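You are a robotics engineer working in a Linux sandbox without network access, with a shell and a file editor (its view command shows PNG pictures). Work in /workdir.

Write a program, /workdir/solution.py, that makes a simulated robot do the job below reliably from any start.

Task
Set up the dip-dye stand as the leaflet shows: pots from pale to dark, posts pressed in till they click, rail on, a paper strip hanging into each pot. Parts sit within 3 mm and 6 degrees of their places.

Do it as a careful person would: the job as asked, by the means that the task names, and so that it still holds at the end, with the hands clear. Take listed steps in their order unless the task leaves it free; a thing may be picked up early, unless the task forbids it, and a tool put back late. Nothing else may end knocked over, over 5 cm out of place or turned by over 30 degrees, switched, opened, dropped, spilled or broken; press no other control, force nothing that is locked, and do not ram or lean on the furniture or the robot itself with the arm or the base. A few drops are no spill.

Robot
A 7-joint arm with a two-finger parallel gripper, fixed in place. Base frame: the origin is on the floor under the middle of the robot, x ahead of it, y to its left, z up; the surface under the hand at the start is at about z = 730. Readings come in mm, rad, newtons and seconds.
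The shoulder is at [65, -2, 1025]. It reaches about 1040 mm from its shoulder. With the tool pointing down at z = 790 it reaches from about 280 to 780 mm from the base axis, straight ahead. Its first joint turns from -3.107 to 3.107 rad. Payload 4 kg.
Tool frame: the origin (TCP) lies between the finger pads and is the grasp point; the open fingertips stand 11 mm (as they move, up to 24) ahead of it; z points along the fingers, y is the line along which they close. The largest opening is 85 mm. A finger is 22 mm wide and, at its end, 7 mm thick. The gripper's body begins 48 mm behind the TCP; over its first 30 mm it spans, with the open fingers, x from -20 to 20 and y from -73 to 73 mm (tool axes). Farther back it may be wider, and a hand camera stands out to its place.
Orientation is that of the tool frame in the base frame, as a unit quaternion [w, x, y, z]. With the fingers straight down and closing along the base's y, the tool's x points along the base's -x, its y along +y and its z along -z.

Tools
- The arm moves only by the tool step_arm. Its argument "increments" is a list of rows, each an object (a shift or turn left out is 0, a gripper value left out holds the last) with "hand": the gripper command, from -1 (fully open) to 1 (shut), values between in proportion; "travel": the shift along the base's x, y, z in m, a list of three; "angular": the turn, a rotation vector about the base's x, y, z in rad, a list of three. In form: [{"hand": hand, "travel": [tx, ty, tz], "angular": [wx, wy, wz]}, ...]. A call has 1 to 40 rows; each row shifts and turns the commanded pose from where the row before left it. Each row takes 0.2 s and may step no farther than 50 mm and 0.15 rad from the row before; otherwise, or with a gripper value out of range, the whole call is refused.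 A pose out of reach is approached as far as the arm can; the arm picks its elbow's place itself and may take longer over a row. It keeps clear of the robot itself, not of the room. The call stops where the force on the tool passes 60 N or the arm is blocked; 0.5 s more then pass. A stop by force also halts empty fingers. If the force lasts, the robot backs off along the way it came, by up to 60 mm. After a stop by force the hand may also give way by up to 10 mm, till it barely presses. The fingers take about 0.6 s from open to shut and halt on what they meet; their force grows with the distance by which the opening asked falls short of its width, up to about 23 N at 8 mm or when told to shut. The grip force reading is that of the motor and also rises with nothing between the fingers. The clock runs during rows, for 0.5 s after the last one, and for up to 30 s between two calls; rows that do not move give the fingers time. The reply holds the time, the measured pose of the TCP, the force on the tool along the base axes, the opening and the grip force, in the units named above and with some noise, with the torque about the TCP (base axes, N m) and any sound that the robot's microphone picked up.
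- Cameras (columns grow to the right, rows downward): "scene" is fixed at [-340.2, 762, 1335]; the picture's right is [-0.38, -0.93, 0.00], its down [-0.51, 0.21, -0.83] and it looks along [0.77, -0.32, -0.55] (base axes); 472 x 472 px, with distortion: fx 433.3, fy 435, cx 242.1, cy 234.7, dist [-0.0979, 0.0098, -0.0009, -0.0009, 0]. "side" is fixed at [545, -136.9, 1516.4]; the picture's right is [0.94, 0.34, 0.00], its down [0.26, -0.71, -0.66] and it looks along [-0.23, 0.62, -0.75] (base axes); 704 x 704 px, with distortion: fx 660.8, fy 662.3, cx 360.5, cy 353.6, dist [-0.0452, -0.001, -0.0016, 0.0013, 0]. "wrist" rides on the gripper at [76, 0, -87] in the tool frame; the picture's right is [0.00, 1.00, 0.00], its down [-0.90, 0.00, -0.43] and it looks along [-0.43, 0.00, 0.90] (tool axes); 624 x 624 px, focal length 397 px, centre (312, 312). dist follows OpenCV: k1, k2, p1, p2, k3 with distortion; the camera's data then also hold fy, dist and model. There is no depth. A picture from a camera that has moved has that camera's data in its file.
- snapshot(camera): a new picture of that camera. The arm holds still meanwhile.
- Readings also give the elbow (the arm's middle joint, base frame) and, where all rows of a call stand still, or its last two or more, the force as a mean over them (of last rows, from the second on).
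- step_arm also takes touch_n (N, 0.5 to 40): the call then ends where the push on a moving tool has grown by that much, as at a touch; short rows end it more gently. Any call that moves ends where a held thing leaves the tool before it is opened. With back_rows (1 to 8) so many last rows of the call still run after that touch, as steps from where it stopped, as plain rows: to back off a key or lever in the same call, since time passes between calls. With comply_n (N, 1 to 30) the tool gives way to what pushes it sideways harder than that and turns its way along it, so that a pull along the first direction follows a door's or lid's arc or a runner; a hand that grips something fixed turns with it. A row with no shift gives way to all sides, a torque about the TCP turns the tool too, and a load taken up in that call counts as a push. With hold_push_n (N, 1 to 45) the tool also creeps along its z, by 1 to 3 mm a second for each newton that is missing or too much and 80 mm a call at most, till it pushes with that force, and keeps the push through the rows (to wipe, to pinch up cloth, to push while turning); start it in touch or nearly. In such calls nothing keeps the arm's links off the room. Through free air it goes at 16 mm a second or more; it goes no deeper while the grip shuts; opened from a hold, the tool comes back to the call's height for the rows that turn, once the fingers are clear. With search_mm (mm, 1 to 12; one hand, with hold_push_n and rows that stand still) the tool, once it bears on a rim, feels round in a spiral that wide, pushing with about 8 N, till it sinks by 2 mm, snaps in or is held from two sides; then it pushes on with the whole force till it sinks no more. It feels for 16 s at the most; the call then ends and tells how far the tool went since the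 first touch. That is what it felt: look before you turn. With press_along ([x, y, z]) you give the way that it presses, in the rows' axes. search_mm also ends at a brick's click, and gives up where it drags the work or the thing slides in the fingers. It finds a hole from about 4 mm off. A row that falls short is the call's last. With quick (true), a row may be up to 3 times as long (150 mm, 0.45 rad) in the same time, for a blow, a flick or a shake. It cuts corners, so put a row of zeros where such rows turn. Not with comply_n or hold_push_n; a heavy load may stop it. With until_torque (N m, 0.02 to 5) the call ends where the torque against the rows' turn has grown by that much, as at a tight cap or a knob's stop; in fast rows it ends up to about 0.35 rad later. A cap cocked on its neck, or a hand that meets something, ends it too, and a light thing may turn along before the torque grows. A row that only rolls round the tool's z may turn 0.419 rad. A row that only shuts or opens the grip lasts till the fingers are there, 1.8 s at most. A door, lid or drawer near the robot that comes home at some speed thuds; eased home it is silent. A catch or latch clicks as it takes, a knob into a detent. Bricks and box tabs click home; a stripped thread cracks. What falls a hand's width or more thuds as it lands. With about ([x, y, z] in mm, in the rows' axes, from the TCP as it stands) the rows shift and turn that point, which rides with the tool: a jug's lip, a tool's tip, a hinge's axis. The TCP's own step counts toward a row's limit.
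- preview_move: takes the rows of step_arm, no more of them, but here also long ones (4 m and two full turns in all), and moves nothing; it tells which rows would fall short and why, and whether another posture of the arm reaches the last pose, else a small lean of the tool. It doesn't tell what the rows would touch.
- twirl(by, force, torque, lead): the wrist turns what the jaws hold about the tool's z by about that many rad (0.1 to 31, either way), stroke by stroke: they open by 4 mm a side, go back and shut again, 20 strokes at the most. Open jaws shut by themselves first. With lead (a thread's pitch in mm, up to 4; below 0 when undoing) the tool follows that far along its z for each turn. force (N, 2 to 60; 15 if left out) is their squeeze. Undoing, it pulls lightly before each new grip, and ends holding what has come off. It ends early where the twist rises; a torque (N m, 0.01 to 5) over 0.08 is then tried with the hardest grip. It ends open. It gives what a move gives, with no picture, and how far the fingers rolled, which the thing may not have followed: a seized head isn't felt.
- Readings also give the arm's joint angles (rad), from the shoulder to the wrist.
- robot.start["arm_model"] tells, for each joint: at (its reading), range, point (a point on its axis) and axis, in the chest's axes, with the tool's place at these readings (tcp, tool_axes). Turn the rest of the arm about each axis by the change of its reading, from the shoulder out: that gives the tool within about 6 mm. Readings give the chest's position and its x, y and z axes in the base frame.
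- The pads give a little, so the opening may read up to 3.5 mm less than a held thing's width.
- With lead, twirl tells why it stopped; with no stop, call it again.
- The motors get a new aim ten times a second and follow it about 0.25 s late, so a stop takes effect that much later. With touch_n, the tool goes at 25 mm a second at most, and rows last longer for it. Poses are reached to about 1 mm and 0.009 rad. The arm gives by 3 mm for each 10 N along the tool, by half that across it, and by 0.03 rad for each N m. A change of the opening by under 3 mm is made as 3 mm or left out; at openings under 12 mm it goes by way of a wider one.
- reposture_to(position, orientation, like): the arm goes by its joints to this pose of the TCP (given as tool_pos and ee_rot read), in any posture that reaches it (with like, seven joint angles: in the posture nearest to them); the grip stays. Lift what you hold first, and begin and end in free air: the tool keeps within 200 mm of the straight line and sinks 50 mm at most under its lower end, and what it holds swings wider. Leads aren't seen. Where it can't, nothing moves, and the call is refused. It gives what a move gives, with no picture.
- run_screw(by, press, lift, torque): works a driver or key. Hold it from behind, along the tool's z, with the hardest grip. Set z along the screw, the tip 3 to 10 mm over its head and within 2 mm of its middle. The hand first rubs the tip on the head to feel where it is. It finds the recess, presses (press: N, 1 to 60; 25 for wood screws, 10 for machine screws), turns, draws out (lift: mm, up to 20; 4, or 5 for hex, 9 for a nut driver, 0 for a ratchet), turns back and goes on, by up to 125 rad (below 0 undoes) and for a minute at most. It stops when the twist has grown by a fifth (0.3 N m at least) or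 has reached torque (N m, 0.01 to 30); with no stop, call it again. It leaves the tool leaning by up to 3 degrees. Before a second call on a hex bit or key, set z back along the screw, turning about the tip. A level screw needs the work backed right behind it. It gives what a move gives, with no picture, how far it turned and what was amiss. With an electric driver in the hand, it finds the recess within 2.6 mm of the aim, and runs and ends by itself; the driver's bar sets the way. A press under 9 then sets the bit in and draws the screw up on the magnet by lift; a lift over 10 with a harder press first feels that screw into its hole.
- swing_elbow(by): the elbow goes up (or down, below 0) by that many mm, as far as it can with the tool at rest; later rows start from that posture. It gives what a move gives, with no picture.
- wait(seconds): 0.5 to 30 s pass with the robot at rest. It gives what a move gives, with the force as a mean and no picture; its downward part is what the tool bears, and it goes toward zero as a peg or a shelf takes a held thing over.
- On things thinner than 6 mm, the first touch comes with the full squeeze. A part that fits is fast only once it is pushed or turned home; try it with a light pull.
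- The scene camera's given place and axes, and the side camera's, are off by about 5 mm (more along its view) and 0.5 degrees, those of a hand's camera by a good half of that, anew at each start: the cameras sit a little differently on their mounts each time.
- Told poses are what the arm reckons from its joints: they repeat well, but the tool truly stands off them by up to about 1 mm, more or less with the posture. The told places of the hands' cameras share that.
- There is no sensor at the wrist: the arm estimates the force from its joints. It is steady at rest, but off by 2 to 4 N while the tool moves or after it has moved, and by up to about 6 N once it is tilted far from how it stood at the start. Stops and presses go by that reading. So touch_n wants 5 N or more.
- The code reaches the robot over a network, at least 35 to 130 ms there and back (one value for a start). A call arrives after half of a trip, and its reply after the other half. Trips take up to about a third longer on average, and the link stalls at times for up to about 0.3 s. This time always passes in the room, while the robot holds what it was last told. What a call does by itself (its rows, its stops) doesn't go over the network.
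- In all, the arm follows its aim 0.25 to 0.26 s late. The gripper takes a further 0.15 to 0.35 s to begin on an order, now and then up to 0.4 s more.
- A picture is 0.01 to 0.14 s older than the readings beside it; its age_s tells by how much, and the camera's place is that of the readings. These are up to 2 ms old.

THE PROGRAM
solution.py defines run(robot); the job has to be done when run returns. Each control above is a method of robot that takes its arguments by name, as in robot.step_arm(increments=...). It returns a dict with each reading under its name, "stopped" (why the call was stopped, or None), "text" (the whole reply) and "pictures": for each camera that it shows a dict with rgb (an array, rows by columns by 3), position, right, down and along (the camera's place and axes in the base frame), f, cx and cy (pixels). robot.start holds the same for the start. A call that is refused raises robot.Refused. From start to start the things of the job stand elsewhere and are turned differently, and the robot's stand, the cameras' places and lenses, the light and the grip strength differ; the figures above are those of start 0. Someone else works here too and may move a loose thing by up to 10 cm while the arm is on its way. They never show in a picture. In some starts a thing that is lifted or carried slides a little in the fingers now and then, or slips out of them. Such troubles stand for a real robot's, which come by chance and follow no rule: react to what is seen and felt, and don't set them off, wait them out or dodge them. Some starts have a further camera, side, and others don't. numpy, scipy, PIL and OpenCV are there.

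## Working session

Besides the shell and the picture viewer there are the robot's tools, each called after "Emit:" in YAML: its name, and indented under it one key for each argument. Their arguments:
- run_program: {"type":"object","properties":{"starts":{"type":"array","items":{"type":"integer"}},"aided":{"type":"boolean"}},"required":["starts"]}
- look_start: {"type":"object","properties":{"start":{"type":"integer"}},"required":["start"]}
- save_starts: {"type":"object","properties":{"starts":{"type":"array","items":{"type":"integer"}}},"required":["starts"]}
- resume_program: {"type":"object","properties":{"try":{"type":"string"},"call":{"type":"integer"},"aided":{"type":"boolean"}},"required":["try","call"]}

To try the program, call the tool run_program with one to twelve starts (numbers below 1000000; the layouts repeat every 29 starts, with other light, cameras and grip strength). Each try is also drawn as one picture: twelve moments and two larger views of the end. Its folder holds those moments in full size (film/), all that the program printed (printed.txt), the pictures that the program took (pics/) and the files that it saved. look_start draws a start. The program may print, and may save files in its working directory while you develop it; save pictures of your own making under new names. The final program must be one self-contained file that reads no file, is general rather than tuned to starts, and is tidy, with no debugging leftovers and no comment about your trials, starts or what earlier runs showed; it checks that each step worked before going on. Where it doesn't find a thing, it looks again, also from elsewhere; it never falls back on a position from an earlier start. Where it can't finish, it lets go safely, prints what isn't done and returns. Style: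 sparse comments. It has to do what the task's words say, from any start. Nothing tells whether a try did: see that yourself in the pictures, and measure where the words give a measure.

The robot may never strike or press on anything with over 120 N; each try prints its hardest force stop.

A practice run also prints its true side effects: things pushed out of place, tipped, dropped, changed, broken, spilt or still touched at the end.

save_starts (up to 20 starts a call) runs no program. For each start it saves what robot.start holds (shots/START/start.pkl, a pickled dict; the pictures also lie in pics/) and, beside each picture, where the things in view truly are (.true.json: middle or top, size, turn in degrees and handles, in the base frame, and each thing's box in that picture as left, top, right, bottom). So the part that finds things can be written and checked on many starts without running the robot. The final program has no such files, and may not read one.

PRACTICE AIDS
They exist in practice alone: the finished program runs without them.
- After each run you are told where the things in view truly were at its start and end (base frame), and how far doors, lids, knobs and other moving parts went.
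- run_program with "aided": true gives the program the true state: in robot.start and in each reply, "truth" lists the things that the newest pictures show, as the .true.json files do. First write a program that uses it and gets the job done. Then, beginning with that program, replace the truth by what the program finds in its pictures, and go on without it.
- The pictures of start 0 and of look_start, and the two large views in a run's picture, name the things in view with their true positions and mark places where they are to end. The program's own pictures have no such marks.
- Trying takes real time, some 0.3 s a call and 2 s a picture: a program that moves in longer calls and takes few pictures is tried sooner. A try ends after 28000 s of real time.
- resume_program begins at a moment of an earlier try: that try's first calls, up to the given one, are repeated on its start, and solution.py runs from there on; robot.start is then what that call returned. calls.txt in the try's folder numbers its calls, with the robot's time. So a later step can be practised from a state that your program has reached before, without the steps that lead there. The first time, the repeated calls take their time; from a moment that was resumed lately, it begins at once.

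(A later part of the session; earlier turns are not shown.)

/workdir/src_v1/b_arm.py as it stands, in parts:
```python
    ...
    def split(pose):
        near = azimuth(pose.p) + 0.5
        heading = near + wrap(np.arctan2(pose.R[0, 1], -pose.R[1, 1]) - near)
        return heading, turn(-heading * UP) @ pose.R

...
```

Emit:
run_program:
  starts: [148,149,150,151,152,153,154,155,156,157,158,159]

```text
start 148: the program ran to its end; ended at 380 s after 247 calls; force stops 0; side effects: none; picture: runs/034_start148/film.png
truly, at the start (base frame, mm): dip stand base middle [255.0, 476.0, 743.0], turned -52.0 degrees; cream dye pot middle [151.0, 776.0, 762.0], turned -49.0 degrees; yellow dye pot middle [-14.0, 753.0, 762.0], turned -49.0 degrees; orange dye pot middle [45.0, 684.0, 762.0], turned -49.0 degrees; red dye pot middle [92.0, 844.0, 762.0], turned -49.0 degrees; brown dye pot middle [69.0, 764.0, 762.0], turned -49.0 degrees; slotted rail middle [337.0, 587.0, 736.0], turned -56.0 degrees; paper strip middle [467.0, 206.0, 796.0], turned -45.0 degrees; paper strip middle [497.0, 235.0, 796.0], turned -45.0 degrees; paper strip middle [527.0, 265.0, 796.0], turned -45.0 degrees; paper strip middle [556.0, 295.0, 796.0], turned -45.0 degrees; paper strip middle [586.0, 325.0, 796.0], turned -45.0 degrees; rail post middle [436.0, 306.0, 799.0], turned -45.0 degrees; rail post middle [486.0, 356.0, 799.0], turned -45.0 degrees; strip holder middle [495.0, 297.0, 780.0], turned -45.0 degrees; dip stand leaflet middle [455.0, 731.0, 863.0], turned -42.0 degrees
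truly, at the end (base frame, mm): dip stand base middle [255.0, 476.0, 743.0], turned -52.0 degrees; cream dye pot middle [185.0, 564.0, 774.0], turned -4.0 degrees; yellow dye pot middle [220.0, 520.0, 774.0], turned -55.0 degrees; orange dye pot middle [256.0, 476.0, 774.0], turned -11.0 degrees; red dye pot middle [290.0, 432.0, 774.0], turned -8.0 degrees; brown dye pot middle [326.0, 388.0, 774.0], turned -9.0 degrees; slotted rail middle [255.0, 476.0, 847.0], turned -52.0 degrees; paper strip middle [185.0, 564.0, 819.0], turned -52.0 degrees; paper strip middle [220.0, 520.0, 819.0], turned -53.0 degrees; paper strip middle [255.0, 477.0, 819.0], turned -52.0 degrees; paper strip middle [289.0, 433.0, 819.0], turned -51.0 degrees; paper strip middle [324.0, 389.0, 819.0], turned -52.0 degrees; rail post middle [155.0, 603.0, 802.0], turned -45.0 degrees; rail post middle [356.0, 349.0, 802.0], turned -45.0 degrees; dip stand leaflet middle [455.0, 731.0, 863.0], turned -42.0 degrees; strip holder middle [495.0, 296.0, 780.0], turned -45.0 degrees
The stand is set up.

start 149: the program ran to its end; ended at 389 s after 241 calls; force stops 0; side effects: none; picture: runs/034_start149/film.png
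truly, at the start (base frame, mm): dip stand base middle [344.0, 406.0, 743.0], turned -50.0 degrees; cream dye pot middle [211.0, 681.0, 762.0], turned -38.0 degrees; yellow dye pot middle [54.0, 628.0, 762.0], turned -38.0 degrees; orange dye pot middle [124.0, 572.0, 762.0], turned -38.0 degrees; red dye pot middle [141.0, 737.0, 762.0], turned -38.0 degrees; brown dye pot middle [133.0, 655.0, 762.0], turned -38.0 degrees; slotted rail middle [416.0, 490.0, 736.0], turned -42.0 degrees; paper strip middle [538.0, 135.0, 796.0], turned -45.0 degrees; paper strip middle [568.0, 165.0, 796.0], turned -45.0 degrees; paper strip middle [598.0, 194.0, 796.0], turned -45.0 degrees; paper strip middle [627.0, 224.0, 796.0], turned -45.0 degrees; paper strip middle [657.0, 254.0, 796.0], turned -45.0 degrees; rail post middle [507.0, 235.0, 799.0], turned -45.0 degrees; rail post middle [556.0, 285.0, 799.0], turned -45.0 degrees; strip holder middle [566.0, 226.0, 780.0], turned -45.0 degrees
truly, at the end (base frame, mm): dip stand base middle [344.0, 406.0, 743.0], turned -50.0 degrees; cream dye pot middle [273.0, 492.0, 774.0], turned 14.0 degrees; yellow dye pot middle [308.0, 449.0, 774.0], turned 0.0 degrees; orange dye pot middle [345.0, 406.0, 774.0], turned 8.0 degrees; red dye pot middle [381.0, 363.0, 774.0], turned 8.0 degrees; brown dye pot middle [417.0, 320.0, 774.0], turned 8.0 degrees; slotted rail middle [344.0, 407.0, 847.0], turned -50.0 degrees; paper strip middle [271.0, 493.0, 819.0], turned -51.0 degrees; paper strip middle [308.0, 450.0, 819.0], turned -51.0 degrees; paper strip middle [344.0, 407.0, 819.0], turned -51.0 degrees; paper strip middle [379.0, 364.0, 819.0], turned -50.0 degrees; paper strip middle [415.0, 320.0, 819.0], turned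 -50.0 degrees; rail post middle [240.0, 531.0, 802.0], turned -33.0 degrees; rail post middle [448.0, 282.0, 802.0], turned -35.0 degrees; dip stand leaflet middle [549.0, 662.0, 863.0], turned -59.0 degrees; strip holder middle [566.0, 226.0, 780.0], turned -45.0 degrees
The stand is set up.

start 150: the program ran to its end; ended at 410 s after 253 calls; force stops 0; side effects: none; picture: runs/034_start150/film.png
truly, at the start (base frame, mm): dip stand base middle [310.0, 512.0, 743.0], turned -37.0 degrees; cream dye pot middle [157.0, 777.0, 762.0], turned -52.0 degrees; yellow dye pot middle [-9.0, 761.0, 762.0], turned -52.0 degrees; orange dye pot middle [47.0, 690.0, 762.0], turned -52.0 degrees; red dye pot middle [101.0, 847.0, 762.0], turned -52.0 degrees; brown dye pot middle [74.0, 769.0, 762.0], turned -52.0 degrees; slotted rail middle [383.0, 609.0, 736.0], turned -39.0 degrees; paper strip middle [503.0, 241.0, 796.0], turned -45.0 degrees; paper strip middle [532.0, 271.0, 796.0], turned -45.0 degrees; paper strip middle [562.0, 301.0, 796.0], turned -45.0 degrees; paper strip middle [592.0, 330.0, 796.0], turned -45.0 degrees; paper strip middle [622.0, 360.0, 796.0], turned -45.0 degrees; rail post middle [472.0, 342.0, 799.0], turned -45.0 degrees; rail post middle [521.0, 391.0, 799.0], turned -45.0 degrees; strip holder middle [530.0, 332.0, 780.0], turned -45.0 degrees
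truly, at the end (base frame, mm): dip stand base middle [310.0, 512.0, 743.0], turned -37.0 degrees; cream dye pot middle [221.0, 579.0, 774.0], turned 9.0 degrees; yellow dye pot middle [265.0, 546.0, 774.0], turned -40.0 degrees; orange dye pot middle [311.0, 512.0, 774.0], turned 1.0 degrees; red dye pot middle [355.0, 478.0, 774.0], turned 7.0 degrees; brown dye pot middle [400.0, 444.0, 774.0], turned 3.0 degrees; slotted rail middle [311.0, 512.0, 847.0], turned -37.0 degrees; paper strip middle [221.0, 579.0, 819.0], turned -37.0 degrees; paper strip middle [266.0, 545.0, 819.0], turned -37.0 degrees; paper strip middle [310.0, 512.0, 819.0], turned -37.0 degrees; paper strip middle [355.0, 478.0, 819.0], turned -37.0 degrees; paper strip middle [400.0, 445.0, 819.0], turned -36.0 degrees; rail post middle [180.0, 609.0, 802.0], turned -29.0 degrees; rail post middle [440.0, 415.0, 802.0], turned -31.0 degrees; dip stand leaflet middle [496.0, 766.0, 863.0], turned -48.0 degrees; strip holder middle [531.0, 331.0, 780.0], turned -45.0 degrees
The stand is set up.

start 151: the program ran to its end; ended at 483 s after 270 calls; force stops 0; side effects: none; picture: runs/034_start151/film.png
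truly, at the start (base frame, mm): dip stand base middle [334.0, 405.0, 743.0], turned -29.0 degrees; cream dye pot middle [196.0, 673.0, 762.0], turned -48.0 degrees; yellow dye pot middle [32.0, 647.0, 762.0], turned -48.0 degrees; orange dye pot middle [92.0, 580.0, 762.0], turned -48.0 degrees; red dye pot middle [136.0, 740.0, 762.0], turned -48.0 degrees; brown dye pot middle [114.0, 660.0, 762.0], turned -48.0 degrees; slotted rail middle [432.0, 502.0, 736.0], turned -43.0 degrees; paper strip middle [535.0, 130.0, 796.0], turned -50.0 degrees; paper strip middle [567.0, 157.0, 796.0], turned -50.0 degrees; paper strip middle [599.0, 185.0, 796.0], turned -50.0 degrees; paper strip middle [631.0, 212.0, 796.0], turned -50.0 degrees; paper strip middle [663.0, 239.0, 796.0], turned -50.0 degrees; rail post middle [512.0, 233.0, 799.0], turned -50.0 degrees; rail post middle [565.0, 278.0, 799.0], turned -50.0 degrees; dye tray middle [114.0, 660.0, 736.0], turned -48.0 degrees
truly, at the end (base frame, mm): dip stand base middle [334.0, 405.0, 743.0], turned -29.0 degrees; cream dye pot middle [237.0, 459.0, 774.0], turned 4.0 degrees; yellow dye pot middle [285.0, 432.0, 774.0], turned 16.0 degrees; orange dye pot middle [334.0, 405.0, 774.0], turned 16.0 degrees; red dye pot middle [384.0, 378.0, 774.0], turned 18.0 degrees; brown dye pot middle [432.0, 351.0, 774.0], turned 18.0 degrees; slotted rail middle [335.0, 404.0, 847.0], turned -29.0 degrees; paper strip middle [236.0, 458.0, 819.0], turned -30.0 degrees; paper strip middle [285.0, 431.0, 819.0], turned -29.0 degrees; paper strip middle [335.0, 404.0, 819.0], turned -29.0 degrees; paper strip middle [383.0, 377.0, 819.0], turned -30.0 degrees; paper strip middle [432.0, 349.0, 819.0], turned -29.0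 degrees; rail post middle [192.0, 483.0, 802.0], turned -17.0 degrees; rail post middle [476.0, 327.0, 802.0], turned 6.0 degrees; dip stand leaflet middle [540.0, 651.0, 863.0], turned -47.0 degrees; strip holder middle [570.0, 218.0, 780.0], turned -50.0 degrees
The stand is set up.

start 152: the program ran to its end; ended at 411 s after 247 calls; force stops 0; side effects: none; picture: runs/034_start152/film.png
truly, at the start (base frame, mm): dip stand base middle [424.0, 404.0, 743.0], turned -41.0 degrees; cream dye pot middle [305.0, 639.0, 762.0], turned -46.0 degrees; yellow dye pot middle [142.0, 605.0, 762.0], turned -46.0 degrees; orange dye pot middle [205.0, 541.0, 762.0], turned -46.0 degrees; red dye pot middle [242.0, 703.0, 762.0], turned -46.0 degrees; brown dye pot middle [223.0, 622.0, 762.0], turned -46.0 degrees; slotted rail middle [536.0, 469.0, 736.0], turned -49.0 degrees; paper strip middle [642.0, 99.0, 796.0], turned -47.0 degrees; paper strip middle [672.0, 127.0, 796.0], turned -47.0 degrees; paper strip middle [703.0, 156.0, 796.0], turned -47.0 degrees; paper strip middle [734.0, 184.0, 796.0], turned -47.0 degrees; paper strip middle [765.0, 213.0, 796.0], turned -47.0 degrees; rail post middle [614.0, 200.0, 799.0], turned -47.0 degrees; rail post middle [665.0, 248.0, 799.0], turned -47.0 degrees; dye tray middle [223.0, 622.0, 736.0], turned -46.0 degrees
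truly, at the end (base frame, mm): dip stand base middle [424.0, 404.0, 743.0], turned -41.0 degrees; cream dye pot middle [341.0, 478.0, 774.0], turned 24.0 degrees; yellow dye pot middle [383.0, 440.0, 774.0], turned 10.0 degrees; orange dye pot middle [425.0, 403.0, 774.0], turned 18.0 degrees; red dye pot middle [466.0, 367.0, 774.0], turned 17.0 degrees; brown dye pot middle [509.0, 330.0, 774.0], turned 18.0 degrees; slotted rail middle [424.0, 404.0, 847.0], turned -42.0 degrees; paper strip middle [340.0, 478.0, 819.0], turned -42.0 degrees; paper strip middle [383.0, 440.0, 819.0], turned -42.0 degrees; paper strip middle [424.0, 404.0, 819.0], turned -41.0 degrees; paper strip middle [466.0, 367.0, 819.0], turned -42.0 degrees; paper strip middle [507.0, 329.0, 819.0], turned -41.0 degrees; rail post middle [303.0, 511.0, 802.0], turned -18.0 degrees; rail post middle [546.0, 296.0, 802.0], turned -21.0 degrees; dip stand leaflet middle [678.0, 603.0, 863.0], turned -53.0 degrees; dye tray middle [223.0, 622.0, 736.0], turned -46.0 degrees
The stand is set up.

start 153: the program ran to its end; ended at 430 s after 257 calls; force stops 0; side effects: none; picture: runs/034_start153/film.png
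truly, at the start (base frame, mm): dip stand base middle [336.0, 429.0, 743.0], turned -52.0 degrees; cream dye pot middle [227.0, 699.0, 762.0], turned -50.0 degrees; yellow dye pot middle [62.0, 678.0, 762.0], turned -50.0 degrees; orange dye pot middle [120.0, 609.0, 762.0], turned -50.0 degrees; red dye pot middle [169.0, 768.0, 762.0], turned -50.0 degrees; brown dye pot middle [144.0, 688.0, 762.0], turned -50.0 degrees; slotted rail middle [412.0, 518.0, 736.0], turned -46.0 degrees; paper strip middle [525.0, 131.0, 796.0], turned -54.0 degrees; paper strip middle [559.0, 156.0, 796.0], turned -54.0 degrees; paper strip middle [593.0, 181.0, 796.0], turned -54.0 degrees; paper strip middle [627.0, 206.0, 796.0], turned -54.0 degrees; paper strip middle [661.0, 231.0, 796.0], turned -54.0 degrees; rail post middle [510.0, 235.0, 799.0], turned -54.0 degrees; rail post middle [566.0, 277.0, 799.0], turned -54.0 degrees; strip holder middle [567.0, 217.0, 780.0], turned -54.0 degrees
truly, at the end (base frame, mm): dip stand base middle [336.0, 429.0, 743.0], turned -52.0 degrees; cream dye pot middle [268.0, 517.0, 774.0], turned 11.0 degrees; yellow dye pot middle [302.0, 474.0, 774.0], turned -11.0 degrees; orange dye pot middle [336.0, 429.0, 774.0], turned -7.0 degrees; red dye pot middle [371.0, 384.0, 774.0], turned -4.0 degrees; brown dye pot middle [405.0, 341.0, 774.0], turned -6.0 degrees; slotted rail middle [336.0, 430.0, 847.0], turned -52.0 degrees; paper strip middle [268.0, 520.0, 819.0], turned -53.0 degrees; paper strip middle [302.0, 475.0, 819.0], turned -53.0 degrees; paper strip middle [337.0, 430.0, 819.0], turned -53.0 degrees; paper strip middle [371.0, 385.0, 819.0], turned -52.0 degrees; paper strip middle [405.0, 341.0, 819.0], turned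 -52.0 degrees; rail post middle [237.0, 557.0, 802.0], turned -42.0 degrees; rail post middle [436.0, 301.0, 802.0], turned -44.0 degrees; dip stand leaflet middle [530.0, 663.0, 863.0], turned -47.0 degrees; strip holder middle [567.0, 216.0, 780.0], turned -53.0 degrees
The stand is set up.

start 154: the program ran to its end; ended at 379 s after 243 calls; force stops 0; side effects: none; picture: runs/034_start154/film.png
truly, at the start (base frame, mm): dip stand base middle [365.0, 419.0, 743.0], turned -40.0 degrees; cream dye pot middle [231.0, 646.0, 762.0], turned -44.0 degrees; yellow dye pot middle [69.0, 609.0, 762.0], turned -44.0 degrees; orange dye pot middle [133.0, 546.0, 762.0], turned -44.0 degrees; red dye pot middle [167.0, 709.0, 762.0], turned -44.0 degrees; brown dye pot middle [150.0, 628.0, 762.0], turned -44.0 degrees; slotted rail middle [461.0, 474.0, 736.0], turned -44.0 degrees; paper strip middle [572.0, 98.0, 796.0], turned -48.0 degrees; paper strip middle [603.0, 126.0, 796.0], turned -48.0 degrees; paper strip middle [635.0, 154.0, 796.0], turned -48.0 degrees; paper strip middle [666.0, 182.0, 796.0], turned -48.0 degrees; paper strip middle [698.0, 209.0, 796.0], turned -48.0 degrees; rail post middle [547.0, 200.0, 799.0], turned -48.0 degrees; rail post middle [599.0, 246.0, 799.0], turned -48.0 degrees; dye tray middle [150.0, 628.0, 736.0], turned -44.0 degrees
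truly, at the end (base frame, mm): dip stand base middle [365.0, 419.0, 743.0], turned -40.0 degrees; cream dye pot middle [280.0, 492.0, 774.0], turned 20.0 degrees; yellow dye pot middle [323.0, 455.0, 774.0], turned 6.0 degrees; orange dye pot middle [366.0, 419.0, 774.0], turned 12.0 degrees; red dye pot middle [409.0, 383.0, 774.0], turned 14.0 degrees; brown dye pot middle [452.0, 347.0, 774.0], turned 13.0 degrees; slotted rail middle [366.0, 419.0, 847.0], turned -40.0 degrees; paper strip middle [281.0, 491.0, 819.0], turned -41.0 degrees; paper strip middle [323.0, 455.0, 819.0], turned -41.0 degrees; paper strip middle [366.0, 418.0, 819.0], turned -40.0 degrees; paper strip middle [409.0, 384.0, 819.0], turned -40.0 degrees; paper strip middle [451.0, 347.0, 819.0], turned -39.0 degrees; rail post middle [242.0, 524.0, 802.0], turned -21.0 degrees; rail post middle [489.0, 315.0, 802.0], turned -23.0 degrees; dip stand leaflet middle [569.0, 635.0, 863.0], turned -57.0 degrees; dye tray middle [150.0, 628.0, 736.0], turned -44.0 degrees
The stand is set up.

start 155: the program ran to its end; ended at 620 s after 312 calls; force stops 0; side effects: none; picture: runs/034_start155/film.png
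truly, at the start (base frame, mm): dip stand base middle [215.0, 462.0, 743.0], turned -34.0 degrees; cream dye pot middle [91.0, 718.0, 762.0], turned -47.0 degrees; yellow dye pot middle [-72.0, 688.0, 762.0], turned -47.0 degrees; orange dye pot middle [-11.0, 622.0, 762.0], turned -47.0 degrees; red dye pot middle [30.0, 784.0, 762.0], turned -47.0 degrees; brown dye pot middle [9.0, 703.0, 762.0], turned -47.0 degrees; slotted rail middle [294.0, 552.0, 736.0], turned -43.0 degrees; paper strip middle [411.0, 179.0, 796.0], turned -60.0 degrees; paper strip middle [448.0, 200.0, 796.0], turned -60.0 degrees; paper strip middle [484.0, 221.0, 796.0], turned -60.0 degrees; paper strip middle [520.0, 242.0, 796.0], turned -60.0 degrees; paper strip middle [557.0, 263.0, 796.0], turned -60.0 degrees; rail post middle [407.0, 284.0, 799.0], turned -60.0 degrees; rail post middle [468.0, 319.0, 799.0], turned -60.0 degrees; dye tray middle [9.0, 703.0, 736.0], turned -47.0 degrees
truly, at the end (base frame, mm): dip stand base middle [215.0, 462.0, 743.0], turned -34.0 degrees; cream dye pot middle [123.0, 525.0, 774.0], turned 11.0 degrees; yellow dye pot middle [169.0, 493.0, 774.0], turned -2.0 degrees; orange dye pot middle [216.0, 462.0, 774.0], turned 3.0 degrees; red dye pot middle [262.0, 431.0, 774.0], turned 7.0 degrees; brown dye pot middle [308.0, 399.0, 774.0], turned 7.0 degrees; slotted rail middle [214.0, 462.0, 847.0], turned -34.0 degrees; paper strip middle [122.0, 525.0, 819.0], turned -35.0 degrees; paper strip middle [169.0, 494.0, 819.0], turned -34.0 degrees; paper strip middle [215.0, 463.0, 819.0], turned -35.0 degrees; paper strip middle [260.0, 431.0, 819.0], turned -34.0 degrees; paper strip middle [307.0, 400.0, 819.0], turned -35.0 degrees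; rail post middle [80.0, 553.0, 802.0], turned -43.0 degrees; rail post middle [349.0, 372.0, 802.0], turned 45.0 degrees; dip stand leaflet middle [447.0, 704.0, 863.0], turned -42.0 degrees; strip holder middle [462.0, 260.0, 780.0], turned -60.0 degrees
The stand is set up.

start 156: the program ran to its end; ended at 401 s after 250 calls; force stops 0; side effects: none; picture: runs/034_start156/film.png
truly, at the start (base frame, mm): dip stand base middle [389.0, 425.0, 743.0], turned -31.0 degrees; cream dye pot middle [261.0, 694.0, 762.0], turned -44.0 degrees; yellow dye pot middle [99.0, 655.0, 762.0], turned -44.0 degrees; orange dye pot middle [164.0, 593.0, 762.0], turned -44.0 degrees; red dye pot middle [196.0, 756.0, 762.0], turned -44.0 degrees; brown dye pot middle [180.0, 674.0, 762.0], turned -44.0 degrees; slotted rail middle [489.0, 504.0, 736.0], turned -44.0 degrees; paper strip middle [609.0, 135.0, 796.0], turned -45.0 degrees; paper strip middle [639.0, 165.0, 796.0], turned -45.0 degrees; paper strip middle [668.0, 194.0, 796.0], turned -45.0 degrees; paper strip middle [698.0, 224.0, 796.0], turned -45.0 degrees; paper strip middle [728.0, 254.0, 796.0], turned -45.0 degrees; rail post middle [578.0, 235.0, 799.0], turned -45.0 degrees; rail post middle [627.0, 285.0, 799.0], turned -45.0 degrees
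truly, at the end (base frame, mm): dip stand base middle [389.0, 425.0, 743.0], turned -31.0 degrees; cream dye pot middle [293.0, 482.0, 774.0], turned 12.0 degrees; yellow dye pot middle [340.0, 453.0, 774.0], turned 16.0 degrees; orange dye pot middle [388.0, 424.0, 774.0], turned 25.0 degrees; red dye pot middle [437.0, 396.0, 774.0], turned 25.0 degrees; brown dye pot middle [485.0, 367.0, 774.0], turned 25.0 degrees; slotted rail middle [389.0, 425.0, 847.0], turned -31.0 degrees; paper strip middle [293.0, 483.0, 819.0], turned -31.0 degrees; paper strip middle [341.0, 454.0, 819.0], turned -31.0 degrees; paper strip middle [389.0, 425.0, 819.0], turned -32.0 degrees; paper strip middle [437.0, 395.0, 819.0], turned -33.0 degrees; paper strip middle [484.0, 367.0, 819.0], turned -31.0 degrees; rail post middle [250.0, 508.0, 802.0], turned -24.0 degrees; rail post middle [528.0, 341.0, 802.0], turned -13.0 degrees; dip stand leaflet middle [618.0, 676.0, 863.0], turned -53.0 degrees; strip holder middle [636.0, 226.0, 780.0], turned -45.0 degrees
The stand is set up.

start 157: the program ran to its end; ended at 394 s after 247 calls; force stops 0; side effects: none; picture: runs/034_start157/film.png
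truly, at the start (base frame, mm): dip stand base middle [403.0, 435.0, 743.0], turned -52.0 degrees; cream dye pot middle [285.0, 697.0, 762.0], turned -49.0 degrees; yellow dye pot middle [121.0, 672.0, 762.0], turned -49.0 degrees; orange dye pot middle [180.0, 605.0, 762.0], turned -49.0 degrees; red dye pot middle [226.0, 765.0, 762.0], turned -49.0 degrees; brown dye pot middle [203.0, 685.0, 762.0], turned -49.0 degrees; slotted rail middle [480.0, 512.0, 736.0], turned -44.0 degrees; paper strip middle [594.0, 137.0, 796.0], turned -49.0 degrees; paper strip middle [626.0, 165.0, 796.0], turned -49.0 degrees; paper strip middle [658.0, 192.0, 796.0], turned -49.0 degrees; paper strip middle [690.0, 220.0, 796.0], turned -49.0 degrees; paper strip middle [721.0, 247.0, 796.0], turned -49.0 degrees; rail post middle [571.0, 240.0, 799.0], turned -49.0 degrees; rail post middle [624.0, 286.0, 799.0], turned -49.0 degrees; strip holder middle [628.0, 226.0, 780.0], turned -49.0 degrees
truly, at the end (base frame, mm): dip stand base middle [403.0, 435.0, 743.0], turned -52.0 degrees; cream dye pot middle [335.0, 524.0, 774.0], turned 17.0 degrees; yellow dye pot middle [369.0, 479.0, 774.0], turned -7.0 degrees; orange dye pot middle [404.0, 435.0, 774.0], turned -1.0 degrees; red dye pot middle [438.0, 391.0, 774.0], turned 1.0 degrees; brown dye pot middle [472.0, 346.0, 774.0], turned 0.0 degrees; slotted rail middle [404.0, 436.0, 847.0], turned -53.0 degrees; paper strip middle [336.0, 525.0, 819.0], turned -53.0 degrees; paper strip middle [370.0, 481.0, 819.0], turned -53.0 degrees; paper strip middle [403.0, 436.0, 819.0], turned -52.0 degrees; paper strip middle [438.0, 391.0, 819.0], turned -52.0 degrees; paper strip middle [471.0, 346.0, 819.0], turned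 -52.0 degrees; rail post middle [305.0, 563.0, 802.0], turned -38.0 degrees; rail post middle [502.0, 306.0, 802.0], turned -39.0 degrees; dip stand leaflet middle [623.0, 655.0, 863.0], turned -45.0 degrees; strip holder middle [628.0, 227.0, 780.0], turned -49.0 degrees
The stand is set up.

start 158: the program ran to its end; ended at 405 s after 249 calls; force stops 0; side effects: none; picture: runs/034_start158/film.png
truly, at the start (base frame, mm): dip stand base middle [316.0, 486.0, 743.0], turned -44.0 degrees; cream dye pot middle [210.0, 748.0, 762.0], turned -51.0 degrees; yellow dye pot middle [44.0, 731.0, 762.0], turned -51.0 degrees; orange dye pot middle [101.0, 661.0, 762.0], turned -51.0 degrees; red dye pot middle [153.0, 818.0, 762.0], turned -51.0 degrees; brown dye pot middle [127.0, 740.0, 762.0], turned -51.0 degrees; slotted rail middle [417.0, 546.0, 736.0], turned -40.0 degrees; paper strip middle [529.0, 204.0, 796.0], turned -50.0 degrees; paper strip middle [561.0, 231.0, 796.0], turned -50.0 degrees; paper strip middle [593.0, 259.0, 796.0], turned -50.0 degrees; paper strip middle [625.0, 286.0, 796.0], turned -50.0 degrees; paper strip middle [657.0, 313.0, 796.0], turned -50.0 degrees; rail post middle [506.0, 307.0, 799.0], turned -50.0 degrees; rail post middle [560.0, 352.0, 799.0], turned -50.0 degrees; dye tray middle [127.0, 740.0, 736.0], turned -51.0 degrees
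truly, at the end (base frame, mm): dip stand base middle [316.0, 486.0, 743.0], turned -44.0 degrees; cream dye pot middle [236.0, 564.0, 774.0], turned -34.0 degrees; yellow dye pot middle [276.0, 525.0, 774.0], turned -7.0 degrees; orange dye pot middle [316.0, 486.0, 774.0], turned -2.0 degrees; red dye pot middle [356.0, 447.0, 774.0], turned 1.0 degrees; brown dye pot middle [396.0, 408.0, 774.0], turned 0.0 degrees; slotted rail middle [316.0, 487.0, 847.0], turned -44.0 degrees; paper strip middle [236.0, 565.0, 819.0], turned -45.0 degrees; paper strip middle [276.0, 525.0, 819.0], turned -44.0 degrees; paper strip middle [315.0, 487.0, 819.0], turned -44.0 degrees; paper strip middle [355.0, 447.0, 819.0], turned -44.0 degrees; paper strip middle [395.0, 408.0, 819.0], turned -44.0 degrees; rail post middle [200.0, 599.0, 802.0], turned -39.0 degrees; rail post middle [432.0, 373.0, 802.0], turned -39.0 degrees; dip stand leaflet middle [538.0, 719.0, 863.0], turned -34.0 degrees; strip holder middle [563.0, 293.0, 780.0], turned -50.0 degrees
The stand is set up.

start 159: the program ran to its end; ended at 495 s after 285 calls; force stops 0; side effects: none; picture: runs/034_start159/film.png
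truly, at the start (base frame, mm): dip stand base middle [351.0, 418.0, 743.0], turned -37.0 degrees; cream dye pot middle [203.0, 700.0, 762.0], turned -45.0 degrees; yellow dye pot middle [41.0, 663.0, 762.0], turned -45.0 degrees; orange dye pot middle [105.0, 600.0, 762.0], turned -45.0 degrees; red dye pot middle [139.0, 763.0, 762.0], turned -45.0 degrees; brown dye pot middle [122.0, 681.0, 762.0], turned -45.0 degrees; slotted rail middle [433.0, 495.0, 736.0], turned -47.0 degrees; paper strip middle [531.0, 127.0, 796.0], turned -49.0 degrees; paper strip middle [562.0, 154.0, 796.0], turned -49.0 degrees; paper strip middle [594.0, 182.0, 796.0], turned -49.0 degrees; paper strip middle [626.0, 209.0, 796.0], turned -49.0 degrees; paper strip middle [658.0, 237.0, 796.0], turned -49.0 degrees; rail post middle [507.0, 229.0, 799.0], turned -49.0 degrees; rail post middle [560.0, 275.0, 799.0], turned -49.0 degrees; strip holder middle [565.0, 216.0, 780.0], turned -49.0 degrees
truly, at the end (base frame, mm): dip stand base middle [351.0, 418.0, 743.0], turned -37.0 degrees; cream dye pot middle [262.0, 486.0, 774.0], turned -53.0 degrees; yellow dye pot middle [307.0, 452.0, 774.0], turned 8.0 degrees; orange dye pot middle [351.0, 418.0, 774.0], turned 6.0 degrees; red dye pot middle [395.0, 384.0, 774.0], turned 14.0 degrees; brown dye pot middle [440.0, 350.0, 774.0], turned 14.0 degrees; slotted rail middle [350.0, 418.0, 847.0], turned -37.0 degrees; paper strip middle [262.0, 485.0, 819.0], turned -37.0 degrees; paper strip middle [307.0, 452.0, 819.0], turned -37.0 degrees; paper strip middle [351.0, 418.0, 819.0], turned -36.0 degrees; paper strip middle [440.0, 350.0, 819.0], turned -37.0 degrees; paper strip middle [394.0, 383.0, 819.0], turned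 -37.0 degrees; rail post middle [222.0, 516.0, 802.0], turned -23.0 degrees; rail post middle [480.0, 320.0, 802.0], turned -25.0 degrees; dip stand leaflet middle [559.0, 632.0, 863.0], turned -60.0 degrees; strip holder middle [564.0, 216.0, 780.0], turned -49.0 degrees
The stand is set up.
```

```bash
cd /workdir && cp solution.py solution_148.py && cp -r src src_148 && cat meas.py && python meas.py <<'E'
148 255 476 185 564 220 520 256 476 290 432 326 388 255 476 185 564 220 520 255 477 289 433 324 389 155 603 356 349
149 344 406 273 492 308 449 345 406 381 363 417 320 344 407 271 493 308 450 344 407 379 364 415 320 240 531 448 282
150 310 512 221 579 265 546 311 512 355 478 400 444 311 512 221 579 266 545 310 512 355 478 400 445 180 609 440 415
151 334 405 237 459 285 432 334 405 384 378 432 351 335 404 236 458 285 431 335 404 383 377 432 349 192 483 476 327
152 424 404 341 478 383 440 425 403 466 367 509 330 424 404 340 478 383 440 424 404 466 367 507 329 303 511 546 296
153 336 429 268 517 302 474 336 429 371 384 405 341 336 430 268 520 302 475 337 430 371 385 405 341 237 557 436 301
154 365 419 280 492 323 455 366 419 409 383 452 347 366 419 281 491 323 455 366 418 409 384 451 347 242 524 489 315
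155 215 462 123 525 169 493 216 462 262 431 308 399 214 462 122 525 169 494 215 463 260 431 307 400 80 553 349 372
156 389 425 293 482 340 453 388 424 437 396 485 367 389 425 293 483 341 454 389 425 437 395 484 367 250 508 528 341
157 403 435 335 524 369 479 404 435 438 391 472 346 404 436 336 525 370 481 403 436 438 391 471 346 305 563 502 306
158 316 486 236 564 276 525 316 486 356 447 396 408 316 487 236 565 276 525 315 487 355 447 395 408 200 599 432 373
159 351 418 262 486 307 452 351 418 395 384 440 350 350 418 262 485 307 452 351 418 394 383 440 350 222 516 480 320
E
for s in 148 149 150 151 152 153 154 155 156 157 158 159; do echo -n "$s: "; grep -c snap runs/034_start$s/calls.txt | tr '\n' ' '; grep -ci "left the tool" runs/034_start$s/calls.txt; done; head -3 runs/034_start155/calls.txt | cut -c1-200; cat cs.py
```

```text
import sys, numpy as np
# line: start, base, 5 pots, rail, 5 strips, 2 posts (x y each)
for l in sys.stdin.read().strip().split('\n'):
    v=list(map(float,l.split())); s=int(v[0]); P=np.array(v[1:]).reshape(-1,2)
    u=P[13]-P[12]; u/=np.linalg.norm(u)
    xs=np.r_[56*np.arange(-2,3),0,56*np.arange(-2,3),-162,162]
    e=np.linalg.norm(P[1:]-P[0]-xs[:,None]*u,axis=1)
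    print(s,'pots %.1f rail %.1f strips %.1f posts %.1f'%(e[:5].max(),e[5],e[6:11].max(),e[11:].max()))
148 pots 1.5 rail 0.0 strips 1.2 posts 0.5
149 pots 1.2 rail 1.0 strips 1.6 posts 0.7
150 pots 1.0 rail 1.0 strips 1.0 posts 0.2
151 pots 1.2 rail 1.4 strips 2.1 posts 0.0
152 pots 1.5 rail 0.0 strips 1.5 posts 0.9
153 pots 1.0 rail 1.0 strips 2.7 posts 0.6
154 pots 1.5 rail 1.0 strips 1.7 posts 0.8
155 pots 1.0 rail 1.0 strips 1.5 posts 0.8
156 pots 1.4 rail 0.0 strips 1.2 posts 0.6
157 pots 1.0 rail 1.4 strips 1.9 posts 0.8
158 pots 0.3 rail 1.0 strips 1.4 posts 0.1
159 pots 0.6 rail 1.0 strips 1.9 posts 0.0
148: 74 0
149: 71 0
150: 73 0
151: 78 0
152: 71 0
153: 71 0
154: 71 0
155: 95 0
156: 71 0
157: 71 0
158: 73 0
159: 84 0
1 0.1 s snapshot
2 6.3 s step_arm
3 6.4 s snapshot
# usage: cs.py cols size run:lo:hi ... ; contact sheet of a final build's wrist pictures by call number
import glob,cv2,sys,numpy as np
cols,sz=int(sys.argv[1]),int(sys.argv[2]); ims=[]
for a in sys.argv[3:]:
    r,lo,hi=a.split(':')
    P=sorted(glob.glob(f'runs/{r}/pics/*_wrist.png'))[1:]
    C=[int(l.split()[0]) for l in open(f'runs/{r}/calls.txt') if 'snapshot' in l]; C=C[len(C)-len(P):]
    for p,c in zip(P,C):
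        if int(lo)<=c<=int(hi):
            im=cv2.resize(cv2.imread(p),(sz,sz),interpolation=cv2.INTER_AREA); cv2.putText(im,f'{r[9:]} {c}',(2,12),0,0.45,(0,255,255),1); ims.append(im)
while len(ims)%cols: ims.append(ims[0]*0)
cv2.imwrite('pics/v1.png',np.vstack([np.hstack(ims[i:i+cols]) for i in range(0,len(ims),cols)]))
```

```bash
cd /workdir && cat > ends148.txt <<'E'
148 255 476 185 564 220 520 256 476 290 432 326 388 255 476 185 564 220 520 255 477 289 433 324 389 155 603 356 349
149 344 406 273 492 308 449 345 406 381 363 417 320 344 407 271 493 308 450 344 407 379 364 415 320 240 531 448 282
150 310 512 221 579 265 546 311 512 355 478 400 444 311 512 221 579 266 545 310 512 355 478 400 445 180 609 440 415
151 334 405 237 459 285 432 334 405 384 378 432 351 335 404 236 458 285 431 335 404 383 377 432 349 192 483 476 327
152 424 404 341 478 383 440 425 403 466 367 509 330 424 404 340 478 383 440 424 404 466 367 507 329 303 511 546 296
153 336 429 268 517 302 474 336 429 371 384 405 341 336 430 268 520 302 475 337 430 371 385 405 341 237 557 436 301
154 365 419 280 492 323 455 366 419 409 383 452 347 366 419 281 491 323 455 366 418 409 384 451 347 242 524 489 315
155 215 462 123 525 169 493 216 462 262 431 308 399 214 462 122 525 169 494 215 463 260 431 307 400 80 553 349 372
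156 389 425 293 482 340 453 388 424 437 396 485 367 389 425 293 483 341 454 389 425 437 395 484 367 250 508 528 341
157 403 435 335 524 369 479 404 435 438 391 472 346 404 436 336 525 370 481 403 436 438 391 471 346 305 563 502 306
158 316 486 236 564 276 525 316 486 356 447 396 408 316 487 236 565 276 525 315 487 355 447 395 408 200 599 432 373
159 351 418 262 486 307 452 351 418 395 384 440 350 350 418 262 485 307 452 351 418 394 383 440 350 222 516 480 320
E
python - <<'E'
import numpy as np
np.set_printoptions(precision=2,suppress=True,linewidth=200)
E=[]
for l in open('/workdir/ends148.txt'):
    v=list(map(float,l.split())); P=np.array(v[1:]).reshape(-1,2)
    u=P[13]-P[12]; u/=np.linalg.norm(u); n=np.array([-u[1],u[0]])
    c=(P[0]+P[12]+P[13])/3
    xs=np.r_[56*np.arange(-2,3),0,56*np.arange(-2,3),-162,162]
    e=P[1:]-c-xs[:,None]*u; E.append(np.c_[e@u,e@n])
E=np.array(E); print('mean along',E[:,:,0].mean(0)); print('mean across',E[:,:,1].mean(0)); print('sd along',E[:,:,0].std(0)); print('sd across',E[:,:,1].std(0)); print('max',np.linalg.norm(E,axis=2).max(0))
E
for s in 151 155 159; do echo "== $s"; awk '{d=$2-p; if(d>9) printf "%s@%ds(+%d,%s) ",$1,$2,d,$4; p=$2}' runs/034_start$s/calls.txt; echo; done
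```

```text
mean along [ 0.29  0.11  0.37  0.27  0.33 -0.17 -0.19  0.03 -0.21 -0.34 -0.34 -0.02  0.09]
mean across [ 0.24 -0.07  0.14  0.16  0.19  0.17  0.27  0.3   0.21 -0.26 -0.46  0.04  0.04]
sd along [0.5  0.54 0.53 0.52 0.49 0.7  0.85 0.74 0.84 0.61 0.55 0.2  0.17]
sd across [0.37 0.39 0.48 0.4  0.52 0.56 0.8  0.66 0.46 0.81 0.59 0.09 0.09]
max [1.26 1.12 1.37 1.15 1.26 1.49 2.61 2.03 1.49 1.95 2.08 0.37 0.47]
== 151
142@263s(+28,step_arm) 155@299s(+17,step_arm) 
== 155
138@239s(+27,step_arm) 150@276s(+24,step_arm) 156@305s(+25,step_arm) 162@322s(+13,step_arm) 164@333s(+11,step_arm) 182@395s(+34,step_arm) 189@412s(+9,step_arm) 191@421s(+9,step_arm) 203@448s(+12,reposture_to) 
== 159
69@123s(+18,step_arm) 244@437s(+31,step_arm) 
```

```bash
cd /workdir && python cs.py 8 160 034_start151:128:160 034_start155:126:215 034_start159:228:256
```

```text
(no output)
```

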